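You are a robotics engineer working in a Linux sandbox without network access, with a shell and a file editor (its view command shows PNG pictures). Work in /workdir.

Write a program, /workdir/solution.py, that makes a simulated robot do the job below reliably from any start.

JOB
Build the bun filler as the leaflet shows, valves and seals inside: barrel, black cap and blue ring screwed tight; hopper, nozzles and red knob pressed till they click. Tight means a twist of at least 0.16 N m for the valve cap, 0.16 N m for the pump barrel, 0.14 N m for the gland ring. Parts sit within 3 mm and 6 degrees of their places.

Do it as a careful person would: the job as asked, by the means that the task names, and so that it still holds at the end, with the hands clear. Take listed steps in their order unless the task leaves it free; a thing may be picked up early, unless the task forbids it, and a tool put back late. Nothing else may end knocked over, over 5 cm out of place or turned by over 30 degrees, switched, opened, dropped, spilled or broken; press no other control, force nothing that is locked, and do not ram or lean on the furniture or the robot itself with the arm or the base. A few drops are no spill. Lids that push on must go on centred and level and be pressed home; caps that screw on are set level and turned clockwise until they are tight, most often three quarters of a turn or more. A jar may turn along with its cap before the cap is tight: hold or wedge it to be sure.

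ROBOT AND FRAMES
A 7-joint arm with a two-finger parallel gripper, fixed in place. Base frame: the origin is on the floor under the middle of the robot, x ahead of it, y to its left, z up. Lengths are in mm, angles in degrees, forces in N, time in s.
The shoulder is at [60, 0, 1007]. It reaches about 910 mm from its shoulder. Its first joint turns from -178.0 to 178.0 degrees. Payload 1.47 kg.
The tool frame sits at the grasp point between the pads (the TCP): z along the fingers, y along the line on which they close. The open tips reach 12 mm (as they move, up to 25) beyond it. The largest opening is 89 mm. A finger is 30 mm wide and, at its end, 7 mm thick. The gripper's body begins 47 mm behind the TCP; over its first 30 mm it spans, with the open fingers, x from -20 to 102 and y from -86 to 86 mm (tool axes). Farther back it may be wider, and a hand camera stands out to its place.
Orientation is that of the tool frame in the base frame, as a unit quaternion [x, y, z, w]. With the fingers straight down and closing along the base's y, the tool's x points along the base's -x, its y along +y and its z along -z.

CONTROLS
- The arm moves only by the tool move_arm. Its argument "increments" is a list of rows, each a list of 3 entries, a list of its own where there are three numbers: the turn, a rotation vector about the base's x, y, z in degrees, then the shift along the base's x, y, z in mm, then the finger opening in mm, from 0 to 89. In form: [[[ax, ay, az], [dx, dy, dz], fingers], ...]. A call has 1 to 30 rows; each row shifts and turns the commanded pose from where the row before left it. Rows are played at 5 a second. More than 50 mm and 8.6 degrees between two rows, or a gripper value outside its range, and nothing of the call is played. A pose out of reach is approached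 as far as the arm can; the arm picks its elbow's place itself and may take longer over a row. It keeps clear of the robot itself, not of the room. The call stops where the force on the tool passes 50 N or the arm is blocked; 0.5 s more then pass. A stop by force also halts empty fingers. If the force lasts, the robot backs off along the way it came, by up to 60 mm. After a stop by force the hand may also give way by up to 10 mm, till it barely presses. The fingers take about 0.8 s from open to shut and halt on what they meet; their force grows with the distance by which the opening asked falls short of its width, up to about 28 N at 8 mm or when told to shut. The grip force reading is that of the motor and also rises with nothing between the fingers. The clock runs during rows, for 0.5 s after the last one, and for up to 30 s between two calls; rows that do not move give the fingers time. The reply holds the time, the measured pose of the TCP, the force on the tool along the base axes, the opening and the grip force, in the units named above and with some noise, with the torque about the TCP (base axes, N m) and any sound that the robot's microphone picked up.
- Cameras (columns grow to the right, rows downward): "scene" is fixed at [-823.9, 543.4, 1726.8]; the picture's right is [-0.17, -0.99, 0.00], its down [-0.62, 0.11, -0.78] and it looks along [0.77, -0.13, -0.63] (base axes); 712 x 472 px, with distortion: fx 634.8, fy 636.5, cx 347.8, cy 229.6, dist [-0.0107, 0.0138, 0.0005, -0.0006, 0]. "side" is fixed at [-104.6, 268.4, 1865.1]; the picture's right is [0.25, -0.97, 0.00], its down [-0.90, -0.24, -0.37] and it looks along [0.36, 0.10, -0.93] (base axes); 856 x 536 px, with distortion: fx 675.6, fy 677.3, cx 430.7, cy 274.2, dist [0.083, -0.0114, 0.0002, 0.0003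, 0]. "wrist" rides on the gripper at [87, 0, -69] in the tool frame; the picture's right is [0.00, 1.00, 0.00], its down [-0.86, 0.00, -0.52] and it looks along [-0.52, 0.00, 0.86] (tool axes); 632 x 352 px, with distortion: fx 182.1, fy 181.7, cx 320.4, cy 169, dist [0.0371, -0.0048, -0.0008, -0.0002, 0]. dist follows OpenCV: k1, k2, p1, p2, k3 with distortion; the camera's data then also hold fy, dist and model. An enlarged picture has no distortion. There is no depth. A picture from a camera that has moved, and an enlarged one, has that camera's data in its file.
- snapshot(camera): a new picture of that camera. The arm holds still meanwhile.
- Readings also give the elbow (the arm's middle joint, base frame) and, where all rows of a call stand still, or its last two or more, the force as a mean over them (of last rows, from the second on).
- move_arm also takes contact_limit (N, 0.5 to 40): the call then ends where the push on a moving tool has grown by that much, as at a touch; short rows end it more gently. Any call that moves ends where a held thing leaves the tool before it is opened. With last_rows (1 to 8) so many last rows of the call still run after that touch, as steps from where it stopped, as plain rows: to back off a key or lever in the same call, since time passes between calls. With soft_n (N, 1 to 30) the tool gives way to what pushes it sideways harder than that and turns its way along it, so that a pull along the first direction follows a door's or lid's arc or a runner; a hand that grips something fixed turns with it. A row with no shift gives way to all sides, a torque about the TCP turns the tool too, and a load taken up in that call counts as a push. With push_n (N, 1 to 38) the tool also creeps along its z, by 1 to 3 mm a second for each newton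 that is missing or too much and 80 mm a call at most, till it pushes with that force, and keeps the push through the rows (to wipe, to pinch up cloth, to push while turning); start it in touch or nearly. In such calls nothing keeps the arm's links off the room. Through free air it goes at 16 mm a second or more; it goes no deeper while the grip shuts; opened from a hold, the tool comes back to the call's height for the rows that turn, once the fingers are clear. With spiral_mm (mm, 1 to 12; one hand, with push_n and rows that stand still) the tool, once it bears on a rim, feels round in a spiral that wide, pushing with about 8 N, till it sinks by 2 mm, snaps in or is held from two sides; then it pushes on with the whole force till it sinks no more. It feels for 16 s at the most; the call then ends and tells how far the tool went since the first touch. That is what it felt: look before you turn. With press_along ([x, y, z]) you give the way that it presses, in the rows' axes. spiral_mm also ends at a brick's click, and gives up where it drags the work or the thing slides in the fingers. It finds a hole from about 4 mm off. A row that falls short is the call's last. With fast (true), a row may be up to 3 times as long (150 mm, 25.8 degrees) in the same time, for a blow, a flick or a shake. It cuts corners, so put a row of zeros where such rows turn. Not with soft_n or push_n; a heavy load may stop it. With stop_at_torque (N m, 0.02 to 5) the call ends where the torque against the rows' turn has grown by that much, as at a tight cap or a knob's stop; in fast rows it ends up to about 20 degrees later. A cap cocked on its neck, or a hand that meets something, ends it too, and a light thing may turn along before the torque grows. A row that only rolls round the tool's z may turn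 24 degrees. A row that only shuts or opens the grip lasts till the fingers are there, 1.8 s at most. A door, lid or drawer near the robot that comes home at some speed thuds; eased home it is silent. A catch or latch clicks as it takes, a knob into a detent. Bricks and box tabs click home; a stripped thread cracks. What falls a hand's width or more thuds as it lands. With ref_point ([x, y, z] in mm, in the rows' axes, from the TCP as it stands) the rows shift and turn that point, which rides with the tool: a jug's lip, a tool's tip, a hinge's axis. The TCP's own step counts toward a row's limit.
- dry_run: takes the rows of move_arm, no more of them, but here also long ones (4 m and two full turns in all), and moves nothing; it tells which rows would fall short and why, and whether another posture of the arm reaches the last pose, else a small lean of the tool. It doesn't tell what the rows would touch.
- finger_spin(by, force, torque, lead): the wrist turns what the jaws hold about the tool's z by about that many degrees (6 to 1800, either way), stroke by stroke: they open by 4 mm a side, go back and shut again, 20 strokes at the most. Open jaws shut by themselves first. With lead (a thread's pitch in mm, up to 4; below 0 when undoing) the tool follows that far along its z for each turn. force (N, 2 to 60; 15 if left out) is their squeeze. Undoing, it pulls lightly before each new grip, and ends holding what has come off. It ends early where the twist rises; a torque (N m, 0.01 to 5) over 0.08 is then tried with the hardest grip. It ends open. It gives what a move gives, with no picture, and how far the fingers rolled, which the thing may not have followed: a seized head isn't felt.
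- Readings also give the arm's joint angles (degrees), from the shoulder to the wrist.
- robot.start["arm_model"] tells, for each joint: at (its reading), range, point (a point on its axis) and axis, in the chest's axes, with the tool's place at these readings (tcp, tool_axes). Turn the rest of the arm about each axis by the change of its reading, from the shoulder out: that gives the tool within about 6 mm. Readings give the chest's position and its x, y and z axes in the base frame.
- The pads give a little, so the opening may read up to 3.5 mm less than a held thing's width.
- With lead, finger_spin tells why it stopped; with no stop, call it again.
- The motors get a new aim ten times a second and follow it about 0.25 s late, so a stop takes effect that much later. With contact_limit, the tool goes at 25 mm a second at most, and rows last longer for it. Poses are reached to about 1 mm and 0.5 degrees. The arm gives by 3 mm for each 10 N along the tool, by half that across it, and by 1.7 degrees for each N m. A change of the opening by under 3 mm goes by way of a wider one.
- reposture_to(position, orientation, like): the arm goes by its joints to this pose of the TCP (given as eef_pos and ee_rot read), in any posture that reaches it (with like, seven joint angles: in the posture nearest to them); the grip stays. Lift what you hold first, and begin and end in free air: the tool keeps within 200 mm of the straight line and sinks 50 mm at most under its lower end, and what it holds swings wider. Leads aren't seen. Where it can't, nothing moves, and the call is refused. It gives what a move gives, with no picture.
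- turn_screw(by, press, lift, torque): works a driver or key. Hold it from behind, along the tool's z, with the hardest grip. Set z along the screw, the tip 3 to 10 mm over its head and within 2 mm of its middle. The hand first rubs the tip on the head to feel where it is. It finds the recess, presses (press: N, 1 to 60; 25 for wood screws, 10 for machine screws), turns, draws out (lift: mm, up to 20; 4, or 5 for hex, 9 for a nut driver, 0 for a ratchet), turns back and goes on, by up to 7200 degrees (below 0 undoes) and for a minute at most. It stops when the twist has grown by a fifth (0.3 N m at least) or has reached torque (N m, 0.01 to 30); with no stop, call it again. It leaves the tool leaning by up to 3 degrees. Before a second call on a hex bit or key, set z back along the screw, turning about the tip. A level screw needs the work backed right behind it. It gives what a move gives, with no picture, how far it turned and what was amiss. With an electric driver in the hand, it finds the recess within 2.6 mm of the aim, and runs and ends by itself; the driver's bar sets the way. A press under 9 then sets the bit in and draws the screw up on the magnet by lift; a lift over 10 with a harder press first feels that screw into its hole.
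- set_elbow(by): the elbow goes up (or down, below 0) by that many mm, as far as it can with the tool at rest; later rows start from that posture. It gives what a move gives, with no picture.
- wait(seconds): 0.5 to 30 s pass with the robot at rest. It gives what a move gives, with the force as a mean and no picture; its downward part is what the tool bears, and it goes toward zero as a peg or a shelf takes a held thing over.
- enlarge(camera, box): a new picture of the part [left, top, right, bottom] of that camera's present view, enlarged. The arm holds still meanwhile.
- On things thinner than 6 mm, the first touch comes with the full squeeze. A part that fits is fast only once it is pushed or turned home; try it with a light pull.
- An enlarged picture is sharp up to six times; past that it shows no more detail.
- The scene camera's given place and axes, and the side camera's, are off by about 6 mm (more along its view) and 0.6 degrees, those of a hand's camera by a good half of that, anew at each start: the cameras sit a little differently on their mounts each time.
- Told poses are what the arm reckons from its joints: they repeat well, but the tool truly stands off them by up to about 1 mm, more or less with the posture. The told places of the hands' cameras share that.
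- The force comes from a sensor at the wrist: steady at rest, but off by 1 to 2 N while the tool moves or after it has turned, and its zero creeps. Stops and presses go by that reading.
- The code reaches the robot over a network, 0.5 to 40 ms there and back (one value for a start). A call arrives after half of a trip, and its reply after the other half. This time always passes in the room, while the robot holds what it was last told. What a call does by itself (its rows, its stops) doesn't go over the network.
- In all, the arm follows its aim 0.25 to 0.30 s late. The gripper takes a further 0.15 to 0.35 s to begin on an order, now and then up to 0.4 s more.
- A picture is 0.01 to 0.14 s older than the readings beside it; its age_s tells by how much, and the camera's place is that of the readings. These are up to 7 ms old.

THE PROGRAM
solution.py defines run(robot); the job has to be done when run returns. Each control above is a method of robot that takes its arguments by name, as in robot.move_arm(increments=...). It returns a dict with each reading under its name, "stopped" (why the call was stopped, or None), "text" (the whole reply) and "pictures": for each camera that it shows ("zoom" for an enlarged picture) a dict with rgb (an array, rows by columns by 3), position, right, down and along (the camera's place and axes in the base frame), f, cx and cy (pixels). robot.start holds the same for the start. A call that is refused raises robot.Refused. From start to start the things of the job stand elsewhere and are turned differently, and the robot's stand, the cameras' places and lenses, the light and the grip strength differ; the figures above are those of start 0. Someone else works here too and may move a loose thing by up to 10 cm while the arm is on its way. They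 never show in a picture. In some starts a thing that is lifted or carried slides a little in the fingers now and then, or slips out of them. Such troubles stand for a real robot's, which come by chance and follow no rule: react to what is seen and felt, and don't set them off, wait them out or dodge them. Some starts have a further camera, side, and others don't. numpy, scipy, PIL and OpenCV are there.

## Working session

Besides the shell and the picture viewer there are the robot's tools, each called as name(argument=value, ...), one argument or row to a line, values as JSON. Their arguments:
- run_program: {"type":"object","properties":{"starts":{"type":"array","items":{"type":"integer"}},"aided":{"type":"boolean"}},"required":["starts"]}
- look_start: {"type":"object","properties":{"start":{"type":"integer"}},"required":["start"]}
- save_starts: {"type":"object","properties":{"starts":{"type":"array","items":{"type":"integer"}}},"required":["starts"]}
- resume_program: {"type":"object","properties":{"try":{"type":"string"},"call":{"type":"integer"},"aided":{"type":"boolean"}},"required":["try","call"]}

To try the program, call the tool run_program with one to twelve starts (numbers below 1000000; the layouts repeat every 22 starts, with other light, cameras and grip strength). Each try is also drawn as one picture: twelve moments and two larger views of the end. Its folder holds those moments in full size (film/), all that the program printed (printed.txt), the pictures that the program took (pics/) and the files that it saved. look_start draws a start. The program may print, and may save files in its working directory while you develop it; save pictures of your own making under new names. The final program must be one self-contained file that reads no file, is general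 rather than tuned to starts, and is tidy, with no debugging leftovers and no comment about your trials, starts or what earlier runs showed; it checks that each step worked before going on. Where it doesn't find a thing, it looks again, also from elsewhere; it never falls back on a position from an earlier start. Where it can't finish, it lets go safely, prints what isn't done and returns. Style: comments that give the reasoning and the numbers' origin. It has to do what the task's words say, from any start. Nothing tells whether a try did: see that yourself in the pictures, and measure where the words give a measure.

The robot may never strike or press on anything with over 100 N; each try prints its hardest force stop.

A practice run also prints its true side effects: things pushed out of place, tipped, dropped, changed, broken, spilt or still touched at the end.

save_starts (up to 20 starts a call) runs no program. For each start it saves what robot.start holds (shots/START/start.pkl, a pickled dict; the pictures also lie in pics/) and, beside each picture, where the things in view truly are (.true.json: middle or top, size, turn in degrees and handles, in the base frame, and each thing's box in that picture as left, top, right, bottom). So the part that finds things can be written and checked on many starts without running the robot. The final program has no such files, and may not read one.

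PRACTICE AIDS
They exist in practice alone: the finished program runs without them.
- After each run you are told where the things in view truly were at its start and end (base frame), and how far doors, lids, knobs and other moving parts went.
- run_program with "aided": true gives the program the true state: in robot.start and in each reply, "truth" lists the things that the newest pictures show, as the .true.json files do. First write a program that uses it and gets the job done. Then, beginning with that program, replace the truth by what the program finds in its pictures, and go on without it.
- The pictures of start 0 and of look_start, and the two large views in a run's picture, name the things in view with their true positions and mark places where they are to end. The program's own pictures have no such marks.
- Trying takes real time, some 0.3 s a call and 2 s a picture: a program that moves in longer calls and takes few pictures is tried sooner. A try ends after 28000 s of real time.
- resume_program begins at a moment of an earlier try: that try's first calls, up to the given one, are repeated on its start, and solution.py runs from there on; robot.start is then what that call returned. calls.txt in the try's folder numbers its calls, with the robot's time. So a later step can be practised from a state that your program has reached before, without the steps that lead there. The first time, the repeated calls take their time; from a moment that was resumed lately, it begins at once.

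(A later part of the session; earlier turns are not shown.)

```bash
cd /workdir && cat src/a_head.py src/b_shapes.py src/c_arm.py
```

```text
"""Builds the bun filler."""

import re
from collections import namedtuple
from functools import lru_cache
from itertools import islice, product

import cv2
import numpy as np
from scipy.spatial import ConvexHull, cKDTree
from scipy.spatial.transform import Rotation

# ----------------------------------------------------------------------------------------
# Geometry. Lengths are mm, angles degrees, poses 4 x 4 matrices.
# ----------------------------------------------------------------------------------------

UP = np.array([0.0, 0.0, 1.0])
norm = np.linalg.norm


def unit(v):
    v = np.asarray(v, float)
    return v / np.maximum(norm(v, axis=-1, keepdims=True), 1e-12)


def wrap(angle):
    return (angle + 180.0) % 360.0 - 180.0


def level(azimuth):
    """The horizontal unit vector of that azimuth."""
    return np.array([np.cos(np.radians(azimuth)), np.sin(np.radians(azimuth)), 0.0])


def azimuth_of(v):
    return float(np.degrees(np.arctan2(v[1], v[0])))


def angle_between(a, b):
    return float(np.degrees(np.arccos(np.clip(unit(a) @ unit(b), -1, 1))))


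def turn(vector):
    """Rotation matrix of a rotation vector."""
    return cv2.Rodrigues(np.radians(np.asarray(vector, float)))[0]


def turn_vector(matrix):
    return Rotation.from_matrix(matrix[:3, :3]).as_rotvec(degrees=True)


def swing(a, b):
    """The least rotation that takes direction a to direction b."""
    return turn(unit(np.cross(a, b)) * angle_between(a, b))


def pose(position=(0, 0, 0), rotation=None):
    result = np.eye(4)
    result[:3, 3] = position
    if rotation is not None:
        result[:3, :3] = rotation
    return result


def inverse(frame):
    return pose(-frame[:3, :3].T @ frame[:3, 3], frame[:3, :3].T)


def apply(frame, points):
    return np.asarray(points, float) @ frame[:3, :3].T + frame[:3, 3]


def shifted(frame, shift):
    return pose(frame[:3, 3] + shift, frame[:3, :3])


def turned_about(point, rotation):
    """The motion that turns things about a point."""
    return pose(point - rotation @ point, rotation)


def within_hull(corners, points, margin=0.0):
    """Which points lie, seen from above, inside the convex hull of the corners or a margin round it."""
    sides = ConvexHull(corners[:, :2]).equations
    return np.all([points[:, :2] @ side[:2] + side[2] < margin for side in sides], 0)


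class Lathe:
    """A solid of revolution about an upright axis, given by its section as (radius, height)."""

    def __init__(self, section, at=(0, 0)):
        self.section = np.array(section, float)
        self.at = np.array([at[0], at[1], 0.0])

    def lines(self, eye, spacing):
        """Points and tangents of its circular edges and of its outline as seen from the eye."""
        eye = eye - self.at
        points, tangents = [], []
        for r, z in self.section[self.section[:, 0] > 0]:
            a = np.linspace(0, 2 * np.pi, max(8, int(2 * np.pi * r / spacing)), endpoint=False)
            points.append(np.stack([r * np.cos(a), r * np.sin(a), np.full(len(a), z)], 1))
            tangents.append(np.stack([-np.sin(a), np.cos(a), 0 * a], 1))
        for (r0, z0), (r1, z1) in zip(self.section, np.roll(self.section, -1, 0)):
            if z1 - z0 < 2:
                continue
            # A cone's outline runs where its tangent plane passes through the eye.
            cosine = (r0 + (r1 - r0) * (eye[2] - z0) / (z1 - z0)) / max(norm(eye[:2]), 1e-6)
            if abs(cosine) >= 1:
                continue
            count = max(1, int((z1 - z0) / spacing))
            s = (np.arange(count)[:, None] + 0.5) / count
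            for side in (-1, 1):
                out = level(azimuth_of(eye) + side * np.degrees(np.arccos(cosine)))
                start, end = r0 * out + z0 * UP, r1 * out + z1 * UP
                points.append(start + s * (end - start))
                tangents.append(np.tile(unit(end - start), (count, 1)))
        return np.vstack(points) + self.at, np.vstack(tangents)

    def hides(self, points, rays):
        """Whether the solid lies across each ray (unit length, from a point toward the eye)."""
        p = (points - self.at)[:, None, :]
        d = rays[:, None, :]
        (r0, z0), (r1, z1) = self.section.T, np.roll(self.section, -1, 0).T
        dr, dz = r1 - r0, np.where(z1 == z0, 1e-3, z1 - z0)
        # Each piece of the section sweeps the cone r dz = r0 dz + dr (z - z0).
        m, n = r0 * dz + dr * (p[..., 2] - z0), dr * d[..., 2]
        a = dz ** 2 * (d[..., :2] ** 2).sum(-1) - n * n + 1e-15
        b = dz ** 2 * (p[..., :2] * d[..., :2]).sum(-1) - m * n
        c = dz ** 2 * (p[..., :2] ** 2).sum(-1) - m * m
        square = b * b - a * c
        hidden = np.zeros(len(points), bool)
        for sign in (-1, 1):
            t = (-b + sign * np.sqrt(np.maximum(square, 0))) / a
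            s = (p[..., 2] + t * d[..., 2] - z0) / dz
            hidden |= ((square > 0) & (t > 0.3) & (s >= 0) & (s <= 1)).any(1)
        return hidden

    def skin(self, spacing):
        """Points all over its surface."""
        points = []
        for a, b in zip(self.section, np.roll(self.section, -1, 0)):
            for r, z in np.linspace(a, b, int(norm(b - a) / spacing) + 1, endpoint=False):
                t = np.linspace(0, 2 * np.pi, int(2 * np.pi * r / spacing) + 1, endpoint=False)
                points.append(np.stack([r * np.cos(t), r * np.sin(t), np.full(len(t), z)], 1))
        return np.vstack(points) + self.at

    def distance(self, points):
        """Distance of points from the solid, below 0 inside."""
        p = np.stack([norm((points - self.at)[:, :2], axis=1), points[:, 2]], 1)[:, None] - self.section
        side = np.roll(self.section, -1, 0) - self.section
        along = np.clip((p * side).sum(2) / (side * side).sum(1), 0, 1)
        gap = norm(p - along[..., None] * side, axis=2).min(1)
        # From inside, a way straight outward crosses the section's outline an odd number of times.
        s = p[..., 1] / np.where(side[:, 1] == 0, 1e-9, side[:, 1])
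        crossed = ((p[..., 1] >= 0) != (p[..., 1] >= side[:, 1])) & (s * side[:, 0] > p[..., 0])
        return np.where(crossed.sum(1) % 2, -gap, gap)


class Box:
    """A block between two corners; it answers the same questions as a Lathe."""

    def __init__(self, low, high):
        self.low, self.high = np.minimum(low, high) * 1.0, np.maximum(low, high) * 1.0

    def lines(self, eye, spacing):
        points, tangents = [], []
        size = self.high - self.low
        for k in range(3):
            count = max(1, int(size[k] / spacing))
            s = (np.arange(count) + 0.5) / count
            for i, j in ((0, 0), (0, 1), (1, 0), (1, 1)):
                points.append(self.low + size * np.roll(np.stack([s, 0 * s + i, 0 * s + j], 1), k, 1))
                tangents.append(np.tile(np.eye(3)[k], (count, 1)))
        return np.vstack(points), np.vstack(tangents)

    def hides(self, points, rays):
        rays = np.where(np.abs(rays) < 1e-9, 1e-9, rays)
        a, b = (self.low - points) / rays, (self.high - points) / rays
        return np.maximum(a, b).min(1) - np.maximum(np.minimum(a, b).max(1), 0) > 0.3

    def skin(self, spacing):
        axes = [np.linspace(a, b, int((b - a) / spacing) + 2) for a, b in zip(self.low, self.high)]
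        grid = np.stack(np.meshgrid(*axes), -1).reshape(-1, 3)
        return grid[((grid == self.low) | (grid == self.high)).any(1)]

    def distance(self, points):
        d = np.maximum(self.low - points, points - self.high)
        return norm(np.maximum(d, 0), axis=1) + np.minimum(d.max(1), 0)


def hidden_by(solids, points, eye):
    rays = unit(eye - points)
    hidden = np.zeros(len(points), bool)
    for solid in solids:
        hidden |= solid.hides(points, rays)
    return hidden


def visible_lines(solids, eye, spacing):
    """The edges of a shape (a list of solids) that the eye sees, all in the shape's frame."""
    points, tangents = map(np.vstack, zip(*(solid.lines(eye, spacing) for solid in solids)))
    seen = ~hidden_by(solids, points, eye)
    return points[seen], tangents[seen]


# ----------------------------------------------------------------------------------------
# The things. Sizes are measured from enlarged pictures. Each thing's origin is the middle
# of its foot and its z is up when it stands as the leaflet shows it.
# ----------------------------------------------------------------------------------------

TABLE = 740.0  # height of the table top
BOARD = 8.0  # thickness of the two grey boards
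SEAL_REST = 7.0  # the seals wait on little rests on a board

# Axes of the base's five ports, in the base's own frame.
INLET, PUMP, OUTLET = (-66, 17), (20, 17), (86, 17)
SPIGOTS = ((34, -37), (90, -37))

# Where the pads may bear on a part: from which height to which, how thick it is there (a cone:
# at both ends), how far off its axis that is, and how much worse it is than a good hold.
Hold = namedtuple("Hold", "low high width side handicap", defaults=(0, 0))


class Kind:
    """A sort of thing: how it looks and, for a part, how it is held.

    colour, probe: its colour class, and a point of it that shows that colour from all sides.
    squeeze: by how much the opening asked falls short of the width (8 mm is the full force).
    lying: tilt of its axis and height of its origin when it lies on its side.
    support: whether parts can stand on it.
    """

    def __init__(self, name, solids, colour, probe, holds=(), squeeze=10, lying=None, support=False):
        self.name, self.solids, self.colour, self.probe = name, solids, colour, np.array(probe)
        self.holds, self.squeeze, self.lying, self.support = holds, squeeze, lying, support
        self.skin = np.vstack([solid.skin(3 if holds else 6) for solid in solids])
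        self.bounds = Box(self.skin.min(0), self.skin.max(0))
        self.girth, _, self.height = self.bounds.high
        self.middle = self.height / 2 * UP
        self.radius = norm(self.skin - self.middle, axis=1).max()

    def plus(self, part, at, height):
        """This kind with a part of another mounted on it."""
        mounted = Lathe(part.solids[0].section + [0, height], at)
        return Kind(self.name, self.solids + [mounted], self.colour, self.probe, support=self.support)


BASE = Kind("base", [
    Box((-120, -61, 0), (120, 60, 6)),
    Box((-98, -13, 6), (111.8, 46.8, 37.3)),
    Box((18.3, -54.6, 6), (105.7, -13, 29.4)),
    Lathe([(21.8, 37.8), (21.8, 72), (19.6, 72), (18.3, 70.7), (18.3, 56), (8.8, 56),
           (7.9, 55.1), (7.9, 38)], INLET),
    Lathe([(21.6, 37.8), (21.6, 54), (19.6, 54), (18.3, 52.7), (18.3, 38)], PUMP),
    Lathe([(16, 37.8), (16, 52), (12.7, 52), (12.7, 60.6), (11.5, 61.8), (8.8, 61.8),
           (7.9, 60.9), (7.9, 38)], OUTLET),
    *(Lathe([(0, 30), (4.9, 30), (4.9, 40.8), (3.7, 42), (0, 42)], at) for at in SPIGOTS),
], "grey", (62, -37, 30), support=True)


def holder(at, inner, outer):
    """A ring or a peg, 10 mm high, on a board."""
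    return Lathe([(inner, BOARD), (outer, BOARD), (outer, BOARD + 10), (inner, BOARD + 10)], at)


PLATE = Box((-128, -133, 0), (128, 133, BOARD))
FITTINGS_BOARD = Kind("fittings board", [
    PLATE, holder((10, 80), 15.5, 20), holder((-85, -105), 8.5, 13), holder((-25, -105), 8.5, 13),
    holder((40, -105), 0, 4.5), holder((95, -105), 0, 4.5),
], "grey", (0, -120, BOARD), support=True)
PARTS_BOARD = Kind("parts board", [
    PLATE, holder((-55, 60), 19, 26),
    *(Box((x - 3, -109, BOARD), (x + 3, -91, BOARD + SEAL_REST)) for x in (-37, -13, 43, 67)),
], "grey", (0, -120, BOARD), support=True)
# An A3 sheet that leans back by 30 degrees, with its lower edge on a foot 4.5 mm high.
LEAFLET = Kind("leaflet", [Box((-210, 0, 0), (210, 1, 297))], "pale", (0, 0, 15), lying=(30, 4.5))

VALVE = Kind("valve", [Lathe([
    (0, 0), (6.3, 0), (7.3, 1), (7.3, 14), (6, 16), (6, 35), (5, 36), (0, 36)])],
    "blue", (0, 0, 14), [Hold(25, 36, 12)], lying=(93, 7.3))
CAP = Kind("black cap", [Lathe([
    (13.5, 0), (16.4, 0), (16.4, 27.8), (14.1, 30), (0, 30), (0, 25), (13.5, 25)])],
    "dark", (0, 0, 8), [Hold(10, 28, 32.8)], lying=(90, 16.4))
SEAL = Kind("seal", [Lathe([
    (12.1, 0), (16.5, 0), (17.5, 1), (17.5, 5), (16.5, 6), (12.1, 6)])],
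    "red", (15, 0, 3), [Hold(0.3, 6, 35)], squeeze=3.5)
BARREL = Kind("barrel", [Lathe([
    (15, 0), (17.4, 0), (17.4, 10), (21.3, 10), (21.3, 25.2), (17.5, 26.4), (17.5, 90),
    (15, 90)])],
    "steel", (0, 0, 45), [Hold(60, 90, 35)], lying=(93, 21.8))
PISTON = Kind("piston", [Lathe([
    (0, 0), (14.3, 0), (14.3, 16.2), (5.9, 16.2), (5.9, 115), (4, 115), (4, 124), (3, 125),
    (0, 125)])],
    "steel", (0, 0, 50), [Hold(94, 115, 11.8)], lying=(95, 15.5))
GLAND = Kind("blue ring", [Lathe([
    (17.8, 0), (21.9, 0), (21.9, 14.7), (20.7, 16), (6.6, 16), (6.6, 11), (17.8, 11)])],
    "blue", (13, 0, 12), [Hold(2.5, 15, 43.8)], lying=(90, 21.9))
KNOB = Kind("red knob", [Lathe([
    (4.8, 0), (14.7, 0), (15.9, 2), (15.9, 18.5), (13, 23.8), (0, 25), (0, 10), (4.8, 10)])],
    "red", (0, 0, 14), [Hold(4, 19, 31.8)], lying=(90, 15.9))
# Too wide for the hand, the hopper is pinched by its wall; out of reach there, by its flange.
HOPPER = Kind("hopper", [Lathe([
    (14.7, 0), (17.6, 0), (17.6, 10.5), (22.3, 10.5), (22.3, 15), (17.8, 15), (17.8, 30), (55.1, 75),
    (55.1, 110), (52.3, 110), (52.3, 76.2), (14.7, 30)])],
    "steel", (0, 0, 60), lying=(63, 15.7),
    holds=[Hold(86, 110, 6.5, 53), Hold(86, 110, 6.5, -53), Hold(10, 15, 44.6, handicap=10)])
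LID = Kind("lid", [Lathe([
    (0, 0), (51, 0), (51, 8), (56.7, 9.4), (8.4, 10), (8.4, 19.3), (12.9, 20.3),
    (12.9, 31), (10.9, 33), (0, 33)])],
    "dark", (0, 0, 25), [Hold(17, 31, 25.8)])
NOZZLE = Kind("nozzle", [Lathe([
    (0, 0), (9.8, 0), (9.8, 15.3), (6.8, 17.5), (3, 74), (0, 74)])],
    "steel", (0, 0, 16), [Hold(22, 60, (13, 8))], lying=(96.5, 11.5))

PARTS = {HOPPER: 1, LID: 1, GLAND: 1, KNOB: 1, SEAL: 2, BARREL: 1, PISTON: 1, VALVE: 2, CAP: 1,
         NOZZLE: 2}


class Thing:
    """One thing in the room, and where it was last seen."""

    def __init__(self, kind, frame, score=0.0):
        self.kind, self.frame, self.score = kind, frame, score

    @property
    def foot(self):
        return self.frame[:3, 3]

    @property
    def axis(self):
        return self.frame[:3, 2]

    @property
    def middle(self):
        return apply(self.frame, self.kind.middle)


# ----------------------------------------------------------------------------------------
# The arm and its hand.
# ----------------------------------------------------------------------------------------

SHOULDER = np.array([60.0, 0.0, 1007.0])
WIDE = 89.0  # the largest opening
OVERHEAD = 1070.0  # with the TCP this high the fingers clear the leaflet, the tallest thing


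class Mishap(Exception):
    """A move or a step didn't go as it should."""


def tip_reach(opening):
    """How far the tips stand beyond the TCP: they swing on 55 mm links, from 12 to 25 mm."""
    return np.sqrt(55 ** 2 - (opening / 2 - 9) ** 2) - 30


@lru_cache(maxsize=None)
def hand_shape(opening):
    """The hand as blocks in the tool frame, measured from pictures."""
    y, z = opening / 2, tip_reach(opening)
    # A pad, its holder and three blocks for the links.
    finger = [((-16, y, z - 41), (16, y + 7, z)), ((-8, y, z - 52), (8, y + 14, z - 9)),
              ((-14, min(y, 13), -62), (14, y + 18, z - 40)), ((-7, y + 10, z - 75), (7, y + 33, z - 42)),
              ((-7, y + 30, z - 95), (7, min(y + 52, 86), z - 55))]
    # The gripper's body, which widens toward the wrist, the wrist, the camera and its strut.
    body = [((-25, -52, -80), (25, 52, -47)), ((-32, -52, -120), (32, 52, -80)),
            ((-39, -52, -185), (39, 52, -120)), ((-45, -45, -290), (45, 45, -185)),
            ((73, -13, -101), (105, 13, -64)), ((30, -6, -135), (80, 6, -88))]
    fingers = [Box(np.multiply(a, (1, side, 1)), np.multiply(b, (1, side, 1)))
               for a, b in finger for side in (1, -1)]
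    return fingers + [Box(*corners) for corners in body]


@lru_cache(maxsize=None)
def hand_points(opening):
    """Points all over the hand, for keeping it clear of things.

    The pads end 2.5 mm short: so the same clearance that keeps the hand 3 mm from its
    neighbours lets the tips go down to half a millimetre over the table.
    """
    boxes = hand_shape(opening)
    points = np.vstack([box.skin(4 if k < 4 else 10) for k, box in enumerate(boxes)])
    return np.minimum(points, [np.inf, np.inf, tip_reach(opening) - 2.5])


@lru_cache(maxsize=None)
def hand_in_view(opening):
    """What the camera sees of the hand: the fingers and the front of the body."""
    boxes = hand_shape(opening)
    return Kind("hand", boxes[:6] + boxes[10:11], "dark", (0, 0, 0))


def pointing_down(heading, pitch=0.0):
    """The tool's axes with its camera side toward the heading; a pitch lifts that side."""
    x = level(heading)
    return np.stack([x, np.cross(-UP, x), -UP], 1) @ turn([0, pitch, 0])


def to_polar(frame):
    """A tool pose as the arm sees it: azimuth, radius, height, heading and lean (two numbers).

    Heading and lean count from the arm's own direction, so the heading is close to the
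    wrist's roll. A path that is straight in these numbers never winds the wrist past its end.
    """
    out = frame[:3, 3] - SHOULDER
    azimuth = azimuth_of(out)
    local = turn(-azimuth * UP) @ frame[:3, :3]
    lean = swing(-UP, local[:, 2])
    heading = azimuth_of(lean.T @ local[:, 0])
    return np.array([azimuth, norm(out[:2]), frame[2, 3], heading, *turn_vector(lean)[:2]])


def from_polar(polar):
    azimuth, radius, height, heading, *lean = polar
    position = np.append((SHOULDER + radius * level(azimuth))[:2], height)
    return pose(position, turn(azimuth * UP) @ turn([*lean, 0]) @ pointing_down(heading))


def polar_path(start, goal):
    """Poses along the arm's natural arc from start to goal, about one row apart."""
    a, b = to_polar(start), to_polar(goal)
    d = np.abs(b - a)
    length = norm([np.radians(d[0]) * max(a[1], b[1]), d[1], d[2]])
    angle = norm([b[0] + b[3] - a[0] - a[3], d[4], d[5]])
    return [from_polar(p) for p in np.linspace(a, b, int(max(length / 45, angle / 7.5)) + 2)[1:]]


class Arm:
    """Moves the tool through poses and keeps the newest readings."""

    def __init__(self, robot):
        self.robot = robot
        self.reading = robot.start
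        self.model = {key: np.array(value) for key, value in robot.start["arm_model"].items()}
        self.chest = pose(robot.start["chest position"], np.array(robot.start["chest axes"]).T)
        self.opening = WIDE
        self.caught = 0  # how many catches have been heard to take, and not to let go again

    @property
    def tool(self):
        return pose(self.reading["eef_pos"], Rotation.from_quat(self.reading["ee_rot"]).as_matrix())

    @property
    def width(self):
        return self.reading["gripper_width"]

    @property
    def force(self):
        return np.array(self.reading["contact_force"])

    def forward(self, joints):
        """The tool's pose and each joint's point and axis at these joint angles."""
        motion, points, axes = self.chest, [], []
        for point, axis, angle in zip(self.model["point"], self.model["axis"],
                                      joints - self.model["at"]):
            points.append(apply(motion, point))
            axes.append(motion[:3, :3] @ axis)
            motion = motion @ turned_about(point, turn(axis * angle))
        tool = motion @ pose(self.model["tcp"], self.model["tool_axes"].T)
        return tool, np.array(points), np.array(axes)

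    def posture(self, frame):
        """Joint angles and points that reach a pose with the elbow up (joint 3 at 0), or None."""
        # The wrist's centre, 247 mm behind the TCP and 76 mm off the tool's axis, can't be
        # farther from the shoulder than upper arm and forearm are long.
        x, y, z = apply(inverse(frame), SHOULDER)
        if np.hypot(np.hypot(x, y) - 76, z + 247) > 645:
            return None
        azimuth, _, _, heading, *_ = to_polar(frame)
        joints = np.array([azimuth, 15, 0, 105, 0, 60, -heading])
        free = [0, 1, 3, 4, 5, 6]
        for _ in range(25):
            tool, points, axes = self.forward(joints)
            # One radian of turn counts as 200 mm of shift.
            error = np.append(frame[:3, 3] - tool[:3, 3],
                              200 * np.radians(turn_vector(frame @ inverse(tool))))
            if norm(error) < 0.5:
                break
            slope = np.hstack([np.cross(axes, tool[:3, 3] - points), 200 * axes])[free].T
            step = np.degrees(np.linalg.solve(slope.T @ slope + 25 * np.eye(6), slope.T @ error))
            joints[free] += step * min(1, 25 / np.abs(step).max())
        else:
            return None
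        # Keep off a stretched or folded elbow and a straight wrist, where the arm can't follow
        # a line. The last 10 degrees of roll, past the joint's end, come from a swing of the elbow.
        low, high = (-170, -80, -1, 20, -120, 14, -185), (170, 105, 1, 172, 120, 150, 185)
        return (joints, points) if np.all((joints > low) & (joints < high)) else None

    def row(self, shift=(0, 0, 0), rotation=(0, 0, 0)):
        return [[float(angle) for angle in rotation], [float(way) for way in shift], self.opening]

    def rows(self, frames, step=48.0, twist=8.5):
        """Rows from the present pose through the poses, none longer than step or twist."""
        rows = []
        for last, frame in zip([self.tool] + frames, frames):
            shift, rotation = (frame - last)[:3, 3], turn_vector(frame @ inverse(last))
            count = int(max(norm(shift) / step, norm(rotation) / twist)) + 1
            rows += [self.row(shift / count, rotation / count)] * count
        return rows

    def note(self, reply):
        self.reading = reply
        sounds = " ".join(re.findall("heard:(.*)", reply["text"]))
        self.caught += len(re.findall("snap|click", sounds)) - sounds.count("pop")

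    def play(self, rows, **options):
        """Plays rows. Returns why the arm stopped early, or None."""
        for first in range(0, len(rows), 30):
            self.note(self.robot.move_arm(increments=rows[first:first + 30], **options))
            if self.reading["stopped"] or "out of reach" in self.reading["text"]:
                return self.reading["stopped"] or "out of reach"
        return None

    def move(self, frames, step=48.0, **options):
        """Moves through poses where nothing should be in the way, and comes to rest."""
        stopped = self.play(self.rows(frames, step) + [self.row()], **options)
        if stopped:
            raise Mishap(f"the arm stopped on its way ({stopped})")

    def nudge(self, shift=(0, 0, 0), rotation=(0, 0, 0)):
        """One short row. It adds to the commanded pose, so a push that is there stays."""
        self.play([self.row(shift, rotation)])

    def settle(self, frame):
        """Takes out what friction in the joints leaves of a move, up to a millimetre."""
        for _ in range(3):
            shift, rotation = (frame - self.tool)[:3, 3], turn_vector(frame @ inverse(self.tool))
            if norm(shift) < 0.6 and norm(rotation) < 0.5:
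                break
            self.nudge(0.6 * shift, 0.6 * rotation)  # a joint that breaks loose goes a little far

    def can_follow(self, frames):
        """Asks the robot whether the arm gets through the poses from where it is."""
        frames = frames[::-1][::len(frames) // 30 + 1][::-1]
        return "would fall short" not in self.robot.dry_run(increments=self.rows(frames, np.inf, np.inf))

    def set_fingers(self, opening):
        self.opening = float(np.clip(opening, 0, WIDE))
        self.play([self.row()] * 2)

    def raise_elbow(self):
        """The arm drops its elbow when the wrist nears its end; this brings it back up."""
        posture = self.posture(self.tool)
        sag = posture[1][3, 2] - self.reading["elbow"][2] if posture else 0
        if sag > 30 and abs(posture[0][6]) < 135:
            self.note(self.robot.set_elbow(by=float(sag)))

    def reposture(self, frame):
        """Goes to a pose in the plain elbow-up posture."""
        self.note(self.robot.reposture_to(
            position=frame[:3, 3].tolist(), like=self.posture(frame)[0].tolist(),
            orientation=Rotation.from_matrix(frame[:3, :3]).as_quat().tolist()))

    def spin(self, **options):
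        """Turns what is between the fingers. Whether the twist rose to the torque asked for."""
        self.note(self.robot.finger_spin(**options))
        self.opening = min(self.width, WIDE)
        return "twist" in (self.reading["stopped"] or "")
```

```bash
cd /workdir && cat src/d_vision.py src/e_room.py
```

```text
# ----------------------------------------------------------------------------------------
# Seeing. Things are found, and their poses refined, by matching the edges of their known
# shapes to the edges in enlarged pictures of the hand camera.
# ----------------------------------------------------------------------------------------

# The hand camera in the tool frame (columns: the picture's right, its down, the view).
CAMERA = pose((86.7, 0, -69.2), np.array([[0, 1, 0], [-0.8558, 0, -0.5174], [-0.5174, 0, 0.8558]]).T)
EDGE_STEP = 16.0  # a change of colour this large (of 255) over two pixels is half an edge
SHAPE_ERROR = 0.5  # how far the measured shapes may be from the real ones
DIRECTIONS = 8  # the search tells so many directions of edges apart


def strength(step):
    """How much a change of colour counts as an edge, 0 to 1; glints count no more than rims."""
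    return step ** 2 / (step ** 2 + EDGE_STEP ** 2)


def has_colour(rgb, colour):
    """Loose colour classes. They only rule places out, so they allow for any cast of light."""
    r, g, b = np.moveaxis(rgb + np.float32(4), -1, 0)
    bright = np.maximum(np.maximum(r, g), b)
    blue = (b > 1.25 * g) & (b > 1.45 * r)
    red = (r > 1.85 * g) & (r > 1.7 * b)
    wood = (r > 1.45 * b) & (g > 1.15 * b) & (r > 1.08 * g) & ~red
    plain = ~(blue | red | wood)
    return {"blue": blue, "red": red, "wood": wood, "grey": ~wood, "steel": ~(blue | red),
            "pale": plain & (bright > 100), "dark": ~(blue | red) & (bright < 100)}[colour]


def in_sight(points, eye, things):
    """Which points the things don't hide from the eye."""
    seen, rays = np.ones(len(points), bool), unit(points - eye)
    for thing in things:
        way, back = thing.middle - eye, inverse(thing.frame)
        near = seen & (way @ way - (rays @ way) ** 2 < thing.kind.radius ** 2)
        if near.any():
            seen[near] = ~hidden_by(thing.kind.solids, apply(back, points[near]), apply(back, eye))
    return seen


class Picture:
    """An enlarged picture of the hand camera.

    told is the camera's pose as the robot tells it. mount is shared by all pictures: by how
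    much the camera sits off that (shift, turn) and its focal length is off (per cent).
    screens are the hand and what it held, as they stood then.
    """

    def __init__(self, data, told, mount, screens):
        self.told, self.mount, self.screens = told, mount, screens
        self.focal = data["f"]
        self.centre = np.array([data["cx"], data["cy"]]) - 0.5  # told from the first pixel's corner
        self.rgb = cv2.GaussianBlur(np.asarray(data["rgb"], np.uint8), (0, 0), 0.8)
        self.size = np.array(self.rgb.shape[1::-1])
        self.edges = {}

    def camera(self, mount=None):
        mount = self.mount if mount is None else mount
        return self.told @ pose(mount[:3], turn(mount[3:6]))

    @property
    def eye(self):
        return apply(self.told, self.mount[:3])

    def projection(self, mount=None):
        """The 3 x 4 matrix that takes a point to its pixel times its depth, and its depth."""
        mount = self.mount if mount is None else mount
        focal = self.focal * (1 + mount[6] / 100)
        lens = np.array([[focal, 0, self.centre[0]], [0, focal, self.centre[1]], [0, 0, 1]])
        return lens @ inverse(self.camera(mount))[:3]

    def project(self, points, mount=None):
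        """Pixels and depths of points."""
        q = apply(self.projection(mount), points)
        depth = np.maximum(q[..., 2], 1e-3)
        return q[..., :2] / depth[..., None], depth

    def inside(self, pixels, border=0):
        return ((pixels >= border) & (pixels <= self.size - 1 - border)).all(-1)

    def covers(self, point, radius):
        """Whether any of a ball is in the picture."""
        pixel, depth = self.project(point)
        return depth > 20 and self.inside(pixel, -radius * self.focal / depth)

    def sees(self, points, others=(), border=0):
        """Which points are in the picture and hidden by neither the hand nor the other things."""
        seen = self.inside(self.project(points)[0], border)
        seen[seen] = in_sight(points[seen], self.eye, self.screens + list(others))
        return seen

    def shows(self, colour, points):
        pixels = np.clip(self.project(points)[0], 0, self.size - 1).round().astype(int)
        return has_colour(self.rgb[pixels[:, 1], pixels[:, 0]], colour)

    def outline(self, thing, gap):
        """A thing's visible edges, about gap pixels apart: own points, pixels and directions."""
        spacing = max(gap * norm(thing.middle - self.eye) / self.focal, thing.kind.radius / 60)
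        points, tangents = visible_lines(thing.kind.solids, apply(inverse(thing.frame), self.eye), spacing)
        pixels = self.project(apply(thing.frame, points))[0]
        ahead = self.project(apply(thing.frame, points + 0.1 * tangents))[0]
        return points, pixels, unit(ahead - pixels)

    def edge_maps(self, reach):
        """For each direction, at half size: the best such edge within reach pixels, 0 to 255."""
        if reach not in self.edges:
            gx, gy = (cv2.Sobel(self.rgb, cv2.CV_32F, *way, scale=0.25) for way in ((1, 0), (0, 1)))
            xx, xy, yy = (gx * gx).sum(2), (gx * gy).sum(2), (gy * gy).sum(2)
            step, across = np.sqrt(xx + yy), np.arctan2(2 * xy, xx - yy) / 2
            # Only the crest of an edge counts, or a glint would pass for a wide band of edges.
            v, u = np.indices(step.shape, np.float32)
            beside = [cv2.remap(step, u + k * np.cos(across), v + k * np.sin(across), cv2.INTER_LINEAR)
                      for k in (-1, 1)]
            crest = 255 * strength(step) * (step >= np.maximum(*beside))
            maps = []
            for k in range(DIRECTIONS):
                layer = crest * np.maximum(np.cos(2 * (across - k * np.pi / DIRECTIONS)), 0) ** 2
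                # An edge counts the less the farther off it is, and half at the full reach.
                for distance in range(1, reach + 1):
                    layer = np.maximum(layer, cv2.dilate(layer, None) * 0.5 ** ((2 * distance - 1) / reach ** 2))
                maps.append(layer[::2, ::2].astype(np.uint8))
            self.edges[reach] = np.array(maps)
        return self.edges[reach]

    def unexplained(self, known):
        """At half size: where the picture shows neither the hand nor edges of known things."""
        free = np.ones(self.rgb[::2, ::2].shape[:2], np.uint8)
        for thing in self.screens + list(known):
            for solid in thing.kind.solids:
                pixels, depths = self.project(apply(thing.frame, solid.lines(UP, 2)[0]))
                pixels = np.int32(np.round(pixels[depths > 10] / 2))
                if thing.kind.support and isinstance(solid, Box):  # parts may stand on these
                    free[tuple(pixels[self.inside(2 * pixels)].T[::-1])] = 0
                elif len(pixels):
                    cv2.fillConvexPoly(free, cv2.convexHull(pixels), 0)
        free = cv2.erode(free, None)
        free[[0, -1]] = free[:, [0, -1]] = 0  # all that is outside is looked up here
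        return free


class EdgeMatch:
    """The picture's edges that lie near a thing's expected edges: within a few times blur (mm)."""

    def __init__(self, picture, thing, others, blur):
        self.picture = picture
        self.blur = max(blur * picture.focal / picture.project(thing.middle)[1], 1.2)  # in pixels
        points, pixels, along = picture.outline(thing, 5)
        seen = picture.sees(apply(thing.frame, points), others, 3)
        self.share = seen.mean() if len(seen) else 0.0
        self.points, self.pixels, along = points[seen], pixels[seen], along[seen]
        self.across = along[:, ::-1] * [1, -1]
        if not seen.any():
            return
        reach = int(2.5 * self.blur) + 4
        offsets = np.arange(-reach, reach + 1.0)
        grid = self.pixels[:, None] + offsets[:, None] * self.across[:, None]
        colours = np.mean([cv2.remap(picture.rgb, (grid + k * along[:, None]).astype(np.float32), None,
                                     cv2.INTER_LINEAR, borderMode=cv2.BORDER_REPLICATE)
                           for k in (-1.5, 0, 1.5)], 0)
        steps = norm(colours[:, 2:] - colours[:, :-2], axis=2)
        before, here, after = steps[:, :-2], steps[:, 1:-1], steps[:, 2:]
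        peak = (here > before) & (here >= after)
        # A parabola through three samples puts each peak between the pixels.
        bend = np.minimum(before - 2 * here + after, -1e-6)
        self.places = offsets[2:-2] + np.where(peak, 0.5 * (before - after) / bend, 0)
        self.strengths = np.where(peak, strength(here), 0)

    def travel(self, frame, mount=None):
        """How far each expected edge has moved across itself with the thing at this pose."""
        pixels = self.picture.project(apply(frame, self.points), mount)[0]
        return ((pixels - self.pixels) * self.across).sum(1)

    def pair(self, travel=0):
        """For each expected edge: the way to the best edge near it, and how good that one is."""
        ways = self.places - np.reshape(travel, (-1, 1))
        worth = self.strengths * np.exp(-0.5 * (ways / self.blur) ** 2)
        best = np.arange(len(ways)), worth.argmax(1)
        return ways[best], worth[best]


def match_edges(thing, pictures, others, blur):
    matches = [EdgeMatch(picture, thing, others, blur) for picture in pictures
               if picture.covers(thing.middle, thing.kind.radius)]
    return [match for match in matches if len(match.points) >= 12]


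def likeness(thing, pictures, others=()):
    """Which share of a thing's edges the pictures show; less if a blue or red one isn't so."""
    others = [other for other in others if other is not thing]
    total = weight = 0.0
    for match in match_edges(thing, pictures, others, SHAPE_ERROR):
        score = match.pair()[1].mean()
        if thing.kind.colour in ("blue", "red"):
            skin = apply(thing.frame, thing.kind.skin[::5])
            skin = skin[match.picture.sees(skin, others)]
            # Glints, shade and the rim's mixed pixels take up to half of it.
            score *= min(1, 2 * match.picture.shows(thing.kind.colour, skin).sum() / max(len(skin), 1))
        total, weight = total + match.share * score, weight + match.share
    return total / (weight + 0.03)


def fit(thing, pictures, slack, others=(), blur=4.0, mount_slack=None):
    """Moves a thing until its edges lie on those in the pictures, and returns it as a new Thing.

    slack has one row for each way in which the thing is free: a shift and a turn about its
    middle (six numbers), of the size by which it is likely to be off. blur: from how far (mm)
    edges pull at first; it halves from round to round. With mount_slack the camera's mount is
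    fitted too.
    """
    others = [other for other in others if other is not thing]
    slack = np.array(slack, float)
    mount, first_mount = pictures[0].mount, pictures[0].mount.copy()
    x = np.zeros(len(slack) + (0 if mount_slack is None else len(mount)))

    def state(x):
        motion = x[:len(slack)] @ slack
        frame = shifted(turned_about(thing.middle, turn(motion[3:])) @ thing.frame, motion[:3])
        return frame, first_mount + (0 if mount_slack is None else x[len(slack):] * mount_slack)

    for blur in np.geomspace(blur, SHAPE_ERROR, int(np.log2(blur / SHAPE_ERROR)) + 2):
        matches = match_edges(Thing(thing.kind, state(x)[0]), pictures, others, blur)
        for _ in range(5):
            states = [state(x)] + [state(x + 1e-3 * e) for e in np.eye(len(x))]
            normal, right = np.eye(len(x)), -x
            for match in matches:
                travel, *nudged = (match.travel(*s) for s in states)
                slope = (np.array(nudged) - travel) / 1e-3
                ways, worth = match.pair(travel)
                # Neighbouring samples err alike, so about four of them make one measurement.
                weighted = slope * worth / (4 * match.blur ** 2)
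                normal, right = normal + weighted @ slope.T, right + weighted @ ways
            x = x + np.linalg.solve(normal, right)
        mount[:] = state(x)[1]
    result = Thing(thing.kind, state(x)[0])
    result.score = likeness(result, pictures, others)
    return result


def freedom(shift=(0, 0, 0), rotation=(0, 0, 0), axes=np.eye(3)):
    """The slack for fit: likely errors along and about three axes (columns); 0 holds it fixed."""
    rows = np.kron(np.eye(2), axes.T) * np.append(shift, rotation)[:, None]
    return rows[rows.any(1)]


@lru_cache(maxsize=4096)
def sketch(kind, view):
    """A fixed number of points, and tangents, of the edges seen from a rough direction."""
    points, tangents = visible_lines(kind.solids, kind.middle + 350 * unit(view), kind.radius / 12)
    chosen = np.linspace(0, len(points) - 1, 64 if kind in PARTS else 160).round().astype(int)
    return points[chosen], tangents[chosen]


def resting(kind, tilt, height, yaw):
    """A pose on a level support at z = 0, with the kind's probe over the origin."""
    rotation = turn(yaw * UP) @ turn([-tilt, 0, 0])
    return pose(np.append(-(rotation @ kind.probe)[:2], height), rotation)


class Search:
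    """Looks for further things in pictures, leaving out what known things account for."""

    def __init__(self, pictures, known):
        self.pictures = pictures
        self.free = [picture.unexplained(known) for picture in pictures]

    def likely(self, kind, probes):
        """Which places for its probe have the kind's colour, and an edge near, in most views."""
        votes, views = np.zeros((2, len(probes)))
        near = kind.girth if kind in PARTS else 20
        for picture, free in zip(self.pictures, self.free):
            pixels, depths = picture.project(probes)
            seen = np.flatnonzero(picture.inside(pixels))
            u, v = (pixels[seen] // 2).astype(int).T
            blank = np.uint8(picture.edge_maps(3).max(0) * free < 110)
            way = 2 * cv2.distanceTransform(blank, cv2.DIST_L2, 3)[v, u] * depths[seen] / picture.focal
            views[seen] += free[v, u]
            votes[seen] += free[v, u] * (way < near) * picture.shows(kind.colour, probes[seen])
        return votes > 0.6 * views

    def scores(self, kind, rests, spots, grid):
        """How well the edges match for each rest at each of some spots close to one another."""
        total, weight = np.zeros((2, len(spots), len(rests)))
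        centre = spots.mean(0)
        for picture, free in zip(self.pictures, self.free):
            if not picture.covers(centre, kind.radius + 40):
                continue
            points, tangents = [], []
            for rest in rests:
                view = unit(apply(inverse(rest), picture.eye - centre) - kind.middle)
                p, t = sketch(kind, tuple(np.round(view * (8 if kind in PARTS else 3)) + 0.01))
                points.append(apply(rest, p))
                tangents.append(t @ rest[:3, :3].T)
            points, tangents = np.array(points), np.array(tangents)
            along = picture.project(centre + points + tangents)[0] - picture.project(centre + points)[0]
            layer = np.round(np.arctan2(-along[..., 0], along[..., 1]) / np.pi * DIRECTIONS) % DIRECTIONS
            matrix = picture.projection()
            u, v, depth = (np.float32(points @ row[:3]) + np.float32(spots @ row[:3] + row[3])[:, None, None]
                           for row in matrix * [[0.5], [0.5], [1]])
            depth = np.maximum(depth, 1)
            rows, columns = free.shape
            index = (np.clip(v / depth + 0.5, 0, rows - 1).astype(np.int32) * columns
                     + np.clip(u / depth + 0.5, 0, columns - 1).astype(np.int32))
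            counted = free.take(index)
            edges = picture.edge_maps(3 if grid < 4 else 8).take(index + np.int32(layer) * free.size)
            total += (edges * counted).mean(2, np.float32) / 255
            weight += counted.mean(2, np.float32)
        # A glimpse at a picture's border must not outdo a thing that is seen whole, twice.
        return total / (weight + 0.4)

    def guesses(self, kind, tilt, height, spots, grid, count):
        """The best matches of a kind, tilted so and turned any way, over spots a grid apart."""
        # Between two yaws no edge moves by more than two spots. Upright, a round part has one.
        lever = norm(kind.skin - kind.probe, axis=1).max()
        lever *= np.sin(np.radians(tilt)) if kind in PARTS else 1
        yaws = np.linspace(0, 360, int(np.pi * lever / grid) + 1, endpoint=False)
        rests = [resting(kind, tilt, height, yaw) for yaw in yaws]
        spots = spots[self.likely(kind, spots + apply(rests[0], kind.probe))]
        best, turned = np.zeros(len(spots)), np.zeros(len(spots), int)
        # Within a cell 20 spots wide a thing shows the camera the same edges.
        cells = np.floor(spots[:, :2] / (20 * grid)) @ [1000, 1]
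        for cell in np.unique(cells):
            scores = self.scores(kind, rests, spots[cells == cell], grid)
            best[cells == cell], turned[cells == cell] = scores.max(1), scores.argmax(1)
        guesses = []
        while len(guesses) < count and best.any():
            k = best.argmax()
            guesses.append(Thing(kind, shifted(rests[turned[k]], spots[k]), best[k]))
            best[norm(spots - spots[k], axis=1) < kind.radius] = 0
        return guesses


# ----------------------------------------------------------------------------------------
# What is known of the room.
# ----------------------------------------------------------------------------------------

# Things show 55 to 85 % of their edges; clutter that happens to fit stays under 50 %.
CONVINCING = 0.52


class Room:
    """Where the things are, as last seen."""

    def __init__(self):
        self.table = None  # points that span the table top
        self.base = None  # with all that has been mounted on it
        self.furniture = []  # the boards and the leaflet
        self.loose = []

    @property
    def things(self):
        return ([self.base] if self.base else []) + self.furniture + self.loose

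    def others(self, *left_out):
        return [thing for thing in self.things if thing not in left_out]

    def find_table(self, pictures):
        """The table is the largest patch, at its height, that all views show as wood."""
        steps = np.arange(-1100, 1100, 10)
        points = np.stack(np.meshgrid(steps, steps, TABLE), -1).reshape(-1, 3)
        votes, views = np.zeros((2, len(points)))
        for picture in pictures:
            seen = picture.inside(picture.project(points)[0])
            views[seen] += 1
            votes[seen] += picture.shows("wood", points[seen])
        wood = np.uint8(votes > 0.6 * views).reshape(len(steps), -1)
        # Things on the table cut its wood into pieces; widened by 50 mm they join up.
        count, patches = cv2.connectedComponents(cv2.dilate(wood, np.ones((11, 11))))
        if count < 2:
            raise Mishap("no table is in view")
        largest = np.bincount(patches[wood > 0]).argmax()
        self.table = points[(patches == largest).ravel()]

    def ground(self, points):
        """The height of the level surface under each point: the table, a board or the base."""
        heights = np.full(len(points), TABLE)
        for thing in self.things:
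            if thing.kind.support:
                own = apply(inverse(thing.frame), points)[:, :2]
                for box in (solid for solid in thing.kind.solids if isinstance(solid, Box)):
                    over = ((own > box.low[:2]) & (own < box.high[:2])).all(1)
                    heights[over] = np.maximum(heights[over], TABLE + box.high[2])
        return heights

    def spots(self, grid, centre=SHOULDER, radius=1000):
        """A grid of places round a centre where something could stand."""
        steps = np.arange(-radius, radius, grid)
        spots = np.stack(np.meshgrid(centre[0] + steps, centre[1] + steps, TABLE), -1).reshape(-1, 3)
        spots = spots[norm((spots - centre)[:, :2], axis=1) < radius]
        spots = spots[within_hull(self.table, spots)]
        spots[:, 2] = self.ground(spots)
        return spots

    def free_spots(self, part):
        """A few roomy, level places well within reach where a part can be set down."""
        spots = self.spots(20)
        reach = norm((spots - SHOULDER)[:, :2], axis=1)
        # Between the things that stand on the table there is sure to be table.
        feet = np.vstack([apply(thing.frame, thing.kind.skin) for thing in self.furniture + [self.base]])
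        spots = spots[(reach > 440) & (reach < 670) & within_hull(feet[feet[:, 2] < TABLE + 10], spots, -25)]
        footprint = (part.kind.girth if part.kind is LID else 22) + 8
        for azimuth in range(0, 360, 45):
            spots = spots[self.ground(spots + footprint * level(azimuth)) == spots[:, 2]]
        standing = np.vstack([apply(thing.frame, thing.kind.skin) for thing in self.others(part)])
        room = cKDTree(standing[standing[:, 2] > TABLE + BOARD + 2, :2]).query(spots[:, :2])[0]
        spots, room = spots[room > part.kind.girth + 20], room[room > part.kind.girth + 20]
        chosen = []
        for spot in spots[np.argsort(norm(spots - part.middle, axis=1) / 15 - np.minimum(room, 100))]:
            if len(chosen) < 5 and all(norm(spot - other) > 80 for other in chosen):
                chosen.append(spot)
        return chosen

    def find_fixture(self, kind, pictures, **where):
        """The base, a board or the leaflet, with how well it matches as its score; or None."""
        guesses = Search(pictures, [thing for thing in self.things if thing.kind is not kind]).guesses(
            kind, *(kind.lying or (0, 0)), self.spots(10, **where) * [1, 1, 0] + TABLE * UP, 10, 1)
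        if not guesses or guesses[0].score < 0.45:
            return None
        return fit(guesses[0], pictures, freedom((8, 8, 0), (0, 0, 4)), blur=8)

    def find_parts(self, kind, count, pictures, ghosts=(), **where):
        """Up to so many more parts of a kind, the likeliest first; ghosts are known not to be any."""
        search, found = Search(pictures, self.things), []
        # Parts stand, lean with one side on a board's edge, lie, or stand on their heads.
        # The later ways cost much more time, and are tried only while a part is missing.
        lean = np.degrees(np.arctan(BOARD / (1.2 * kind.girth)))
        standing = [(0, 0)] + [(0, SEAL_REST)] * (kind is SEAL)
        standing += [(lean, BOARD / 1.2)] * bool(kind.height < 2 * kind.girth)
        fallen = [kind.lying] * bool(kind.lying) + [(180, kind.height)] * (kind is not SEAL)
        for ways in [standing, fallen] if kind.colour == "steel" else [standing + fallen]:
            for tilt, height in ways:
                grid = 8 if kind.radius > 60 and 45 < tilt < 135 else 3
                for guess in search.guesses(kind, tilt, height, self.spots(grid, **where), grid, count + 2):
                    if guess.score > 0.3 and all(norm(guess.middle - ghost.middle) > 10 for ghost in ghosts):
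                        slack = freedom((grid, grid, grid), (10, 10, 0), guess.frame[:3, :3])
                        found.append(fit(guess, pictures, slack, self.things, blur=grid + 1))
                        found[-1].score = (found[-1].score + guess.score) / 2
            best = []
            for thing in sorted(found, key=lambda thing: -thing.score):
                if all(norm(thing.middle - other.middle) > 1.5 * kind.radius for other in best):
                    best.append(thing)
            if sum(thing.score > CONVINCING for thing in best) >= count:
                break
        return best[:count]

    def clearance(self, points, left_out=(), enough=30.0):
        """How near the points come to the table and the things, up to enough."""
        least = min(points[:, 2].min() - TABLE, enough)
        extent = Box(points.min(0), points.max(0))
        for thing in self.others(*left_out):
            if extent.distance(thing.middle[None])[0] > thing.kind.radius + least:
                continue
            own = apply(inverse(thing.frame), points)
            bounds, reach = thing.kind.bounds, max(least, 0)
            own = own[((own > bounds.low - reach) & (own < bounds.high + reach)).all(1)]
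            for solid in thing.kind.solids if len(own) else ():
                least = min(least, solid.distance(own).min())
        return least
```

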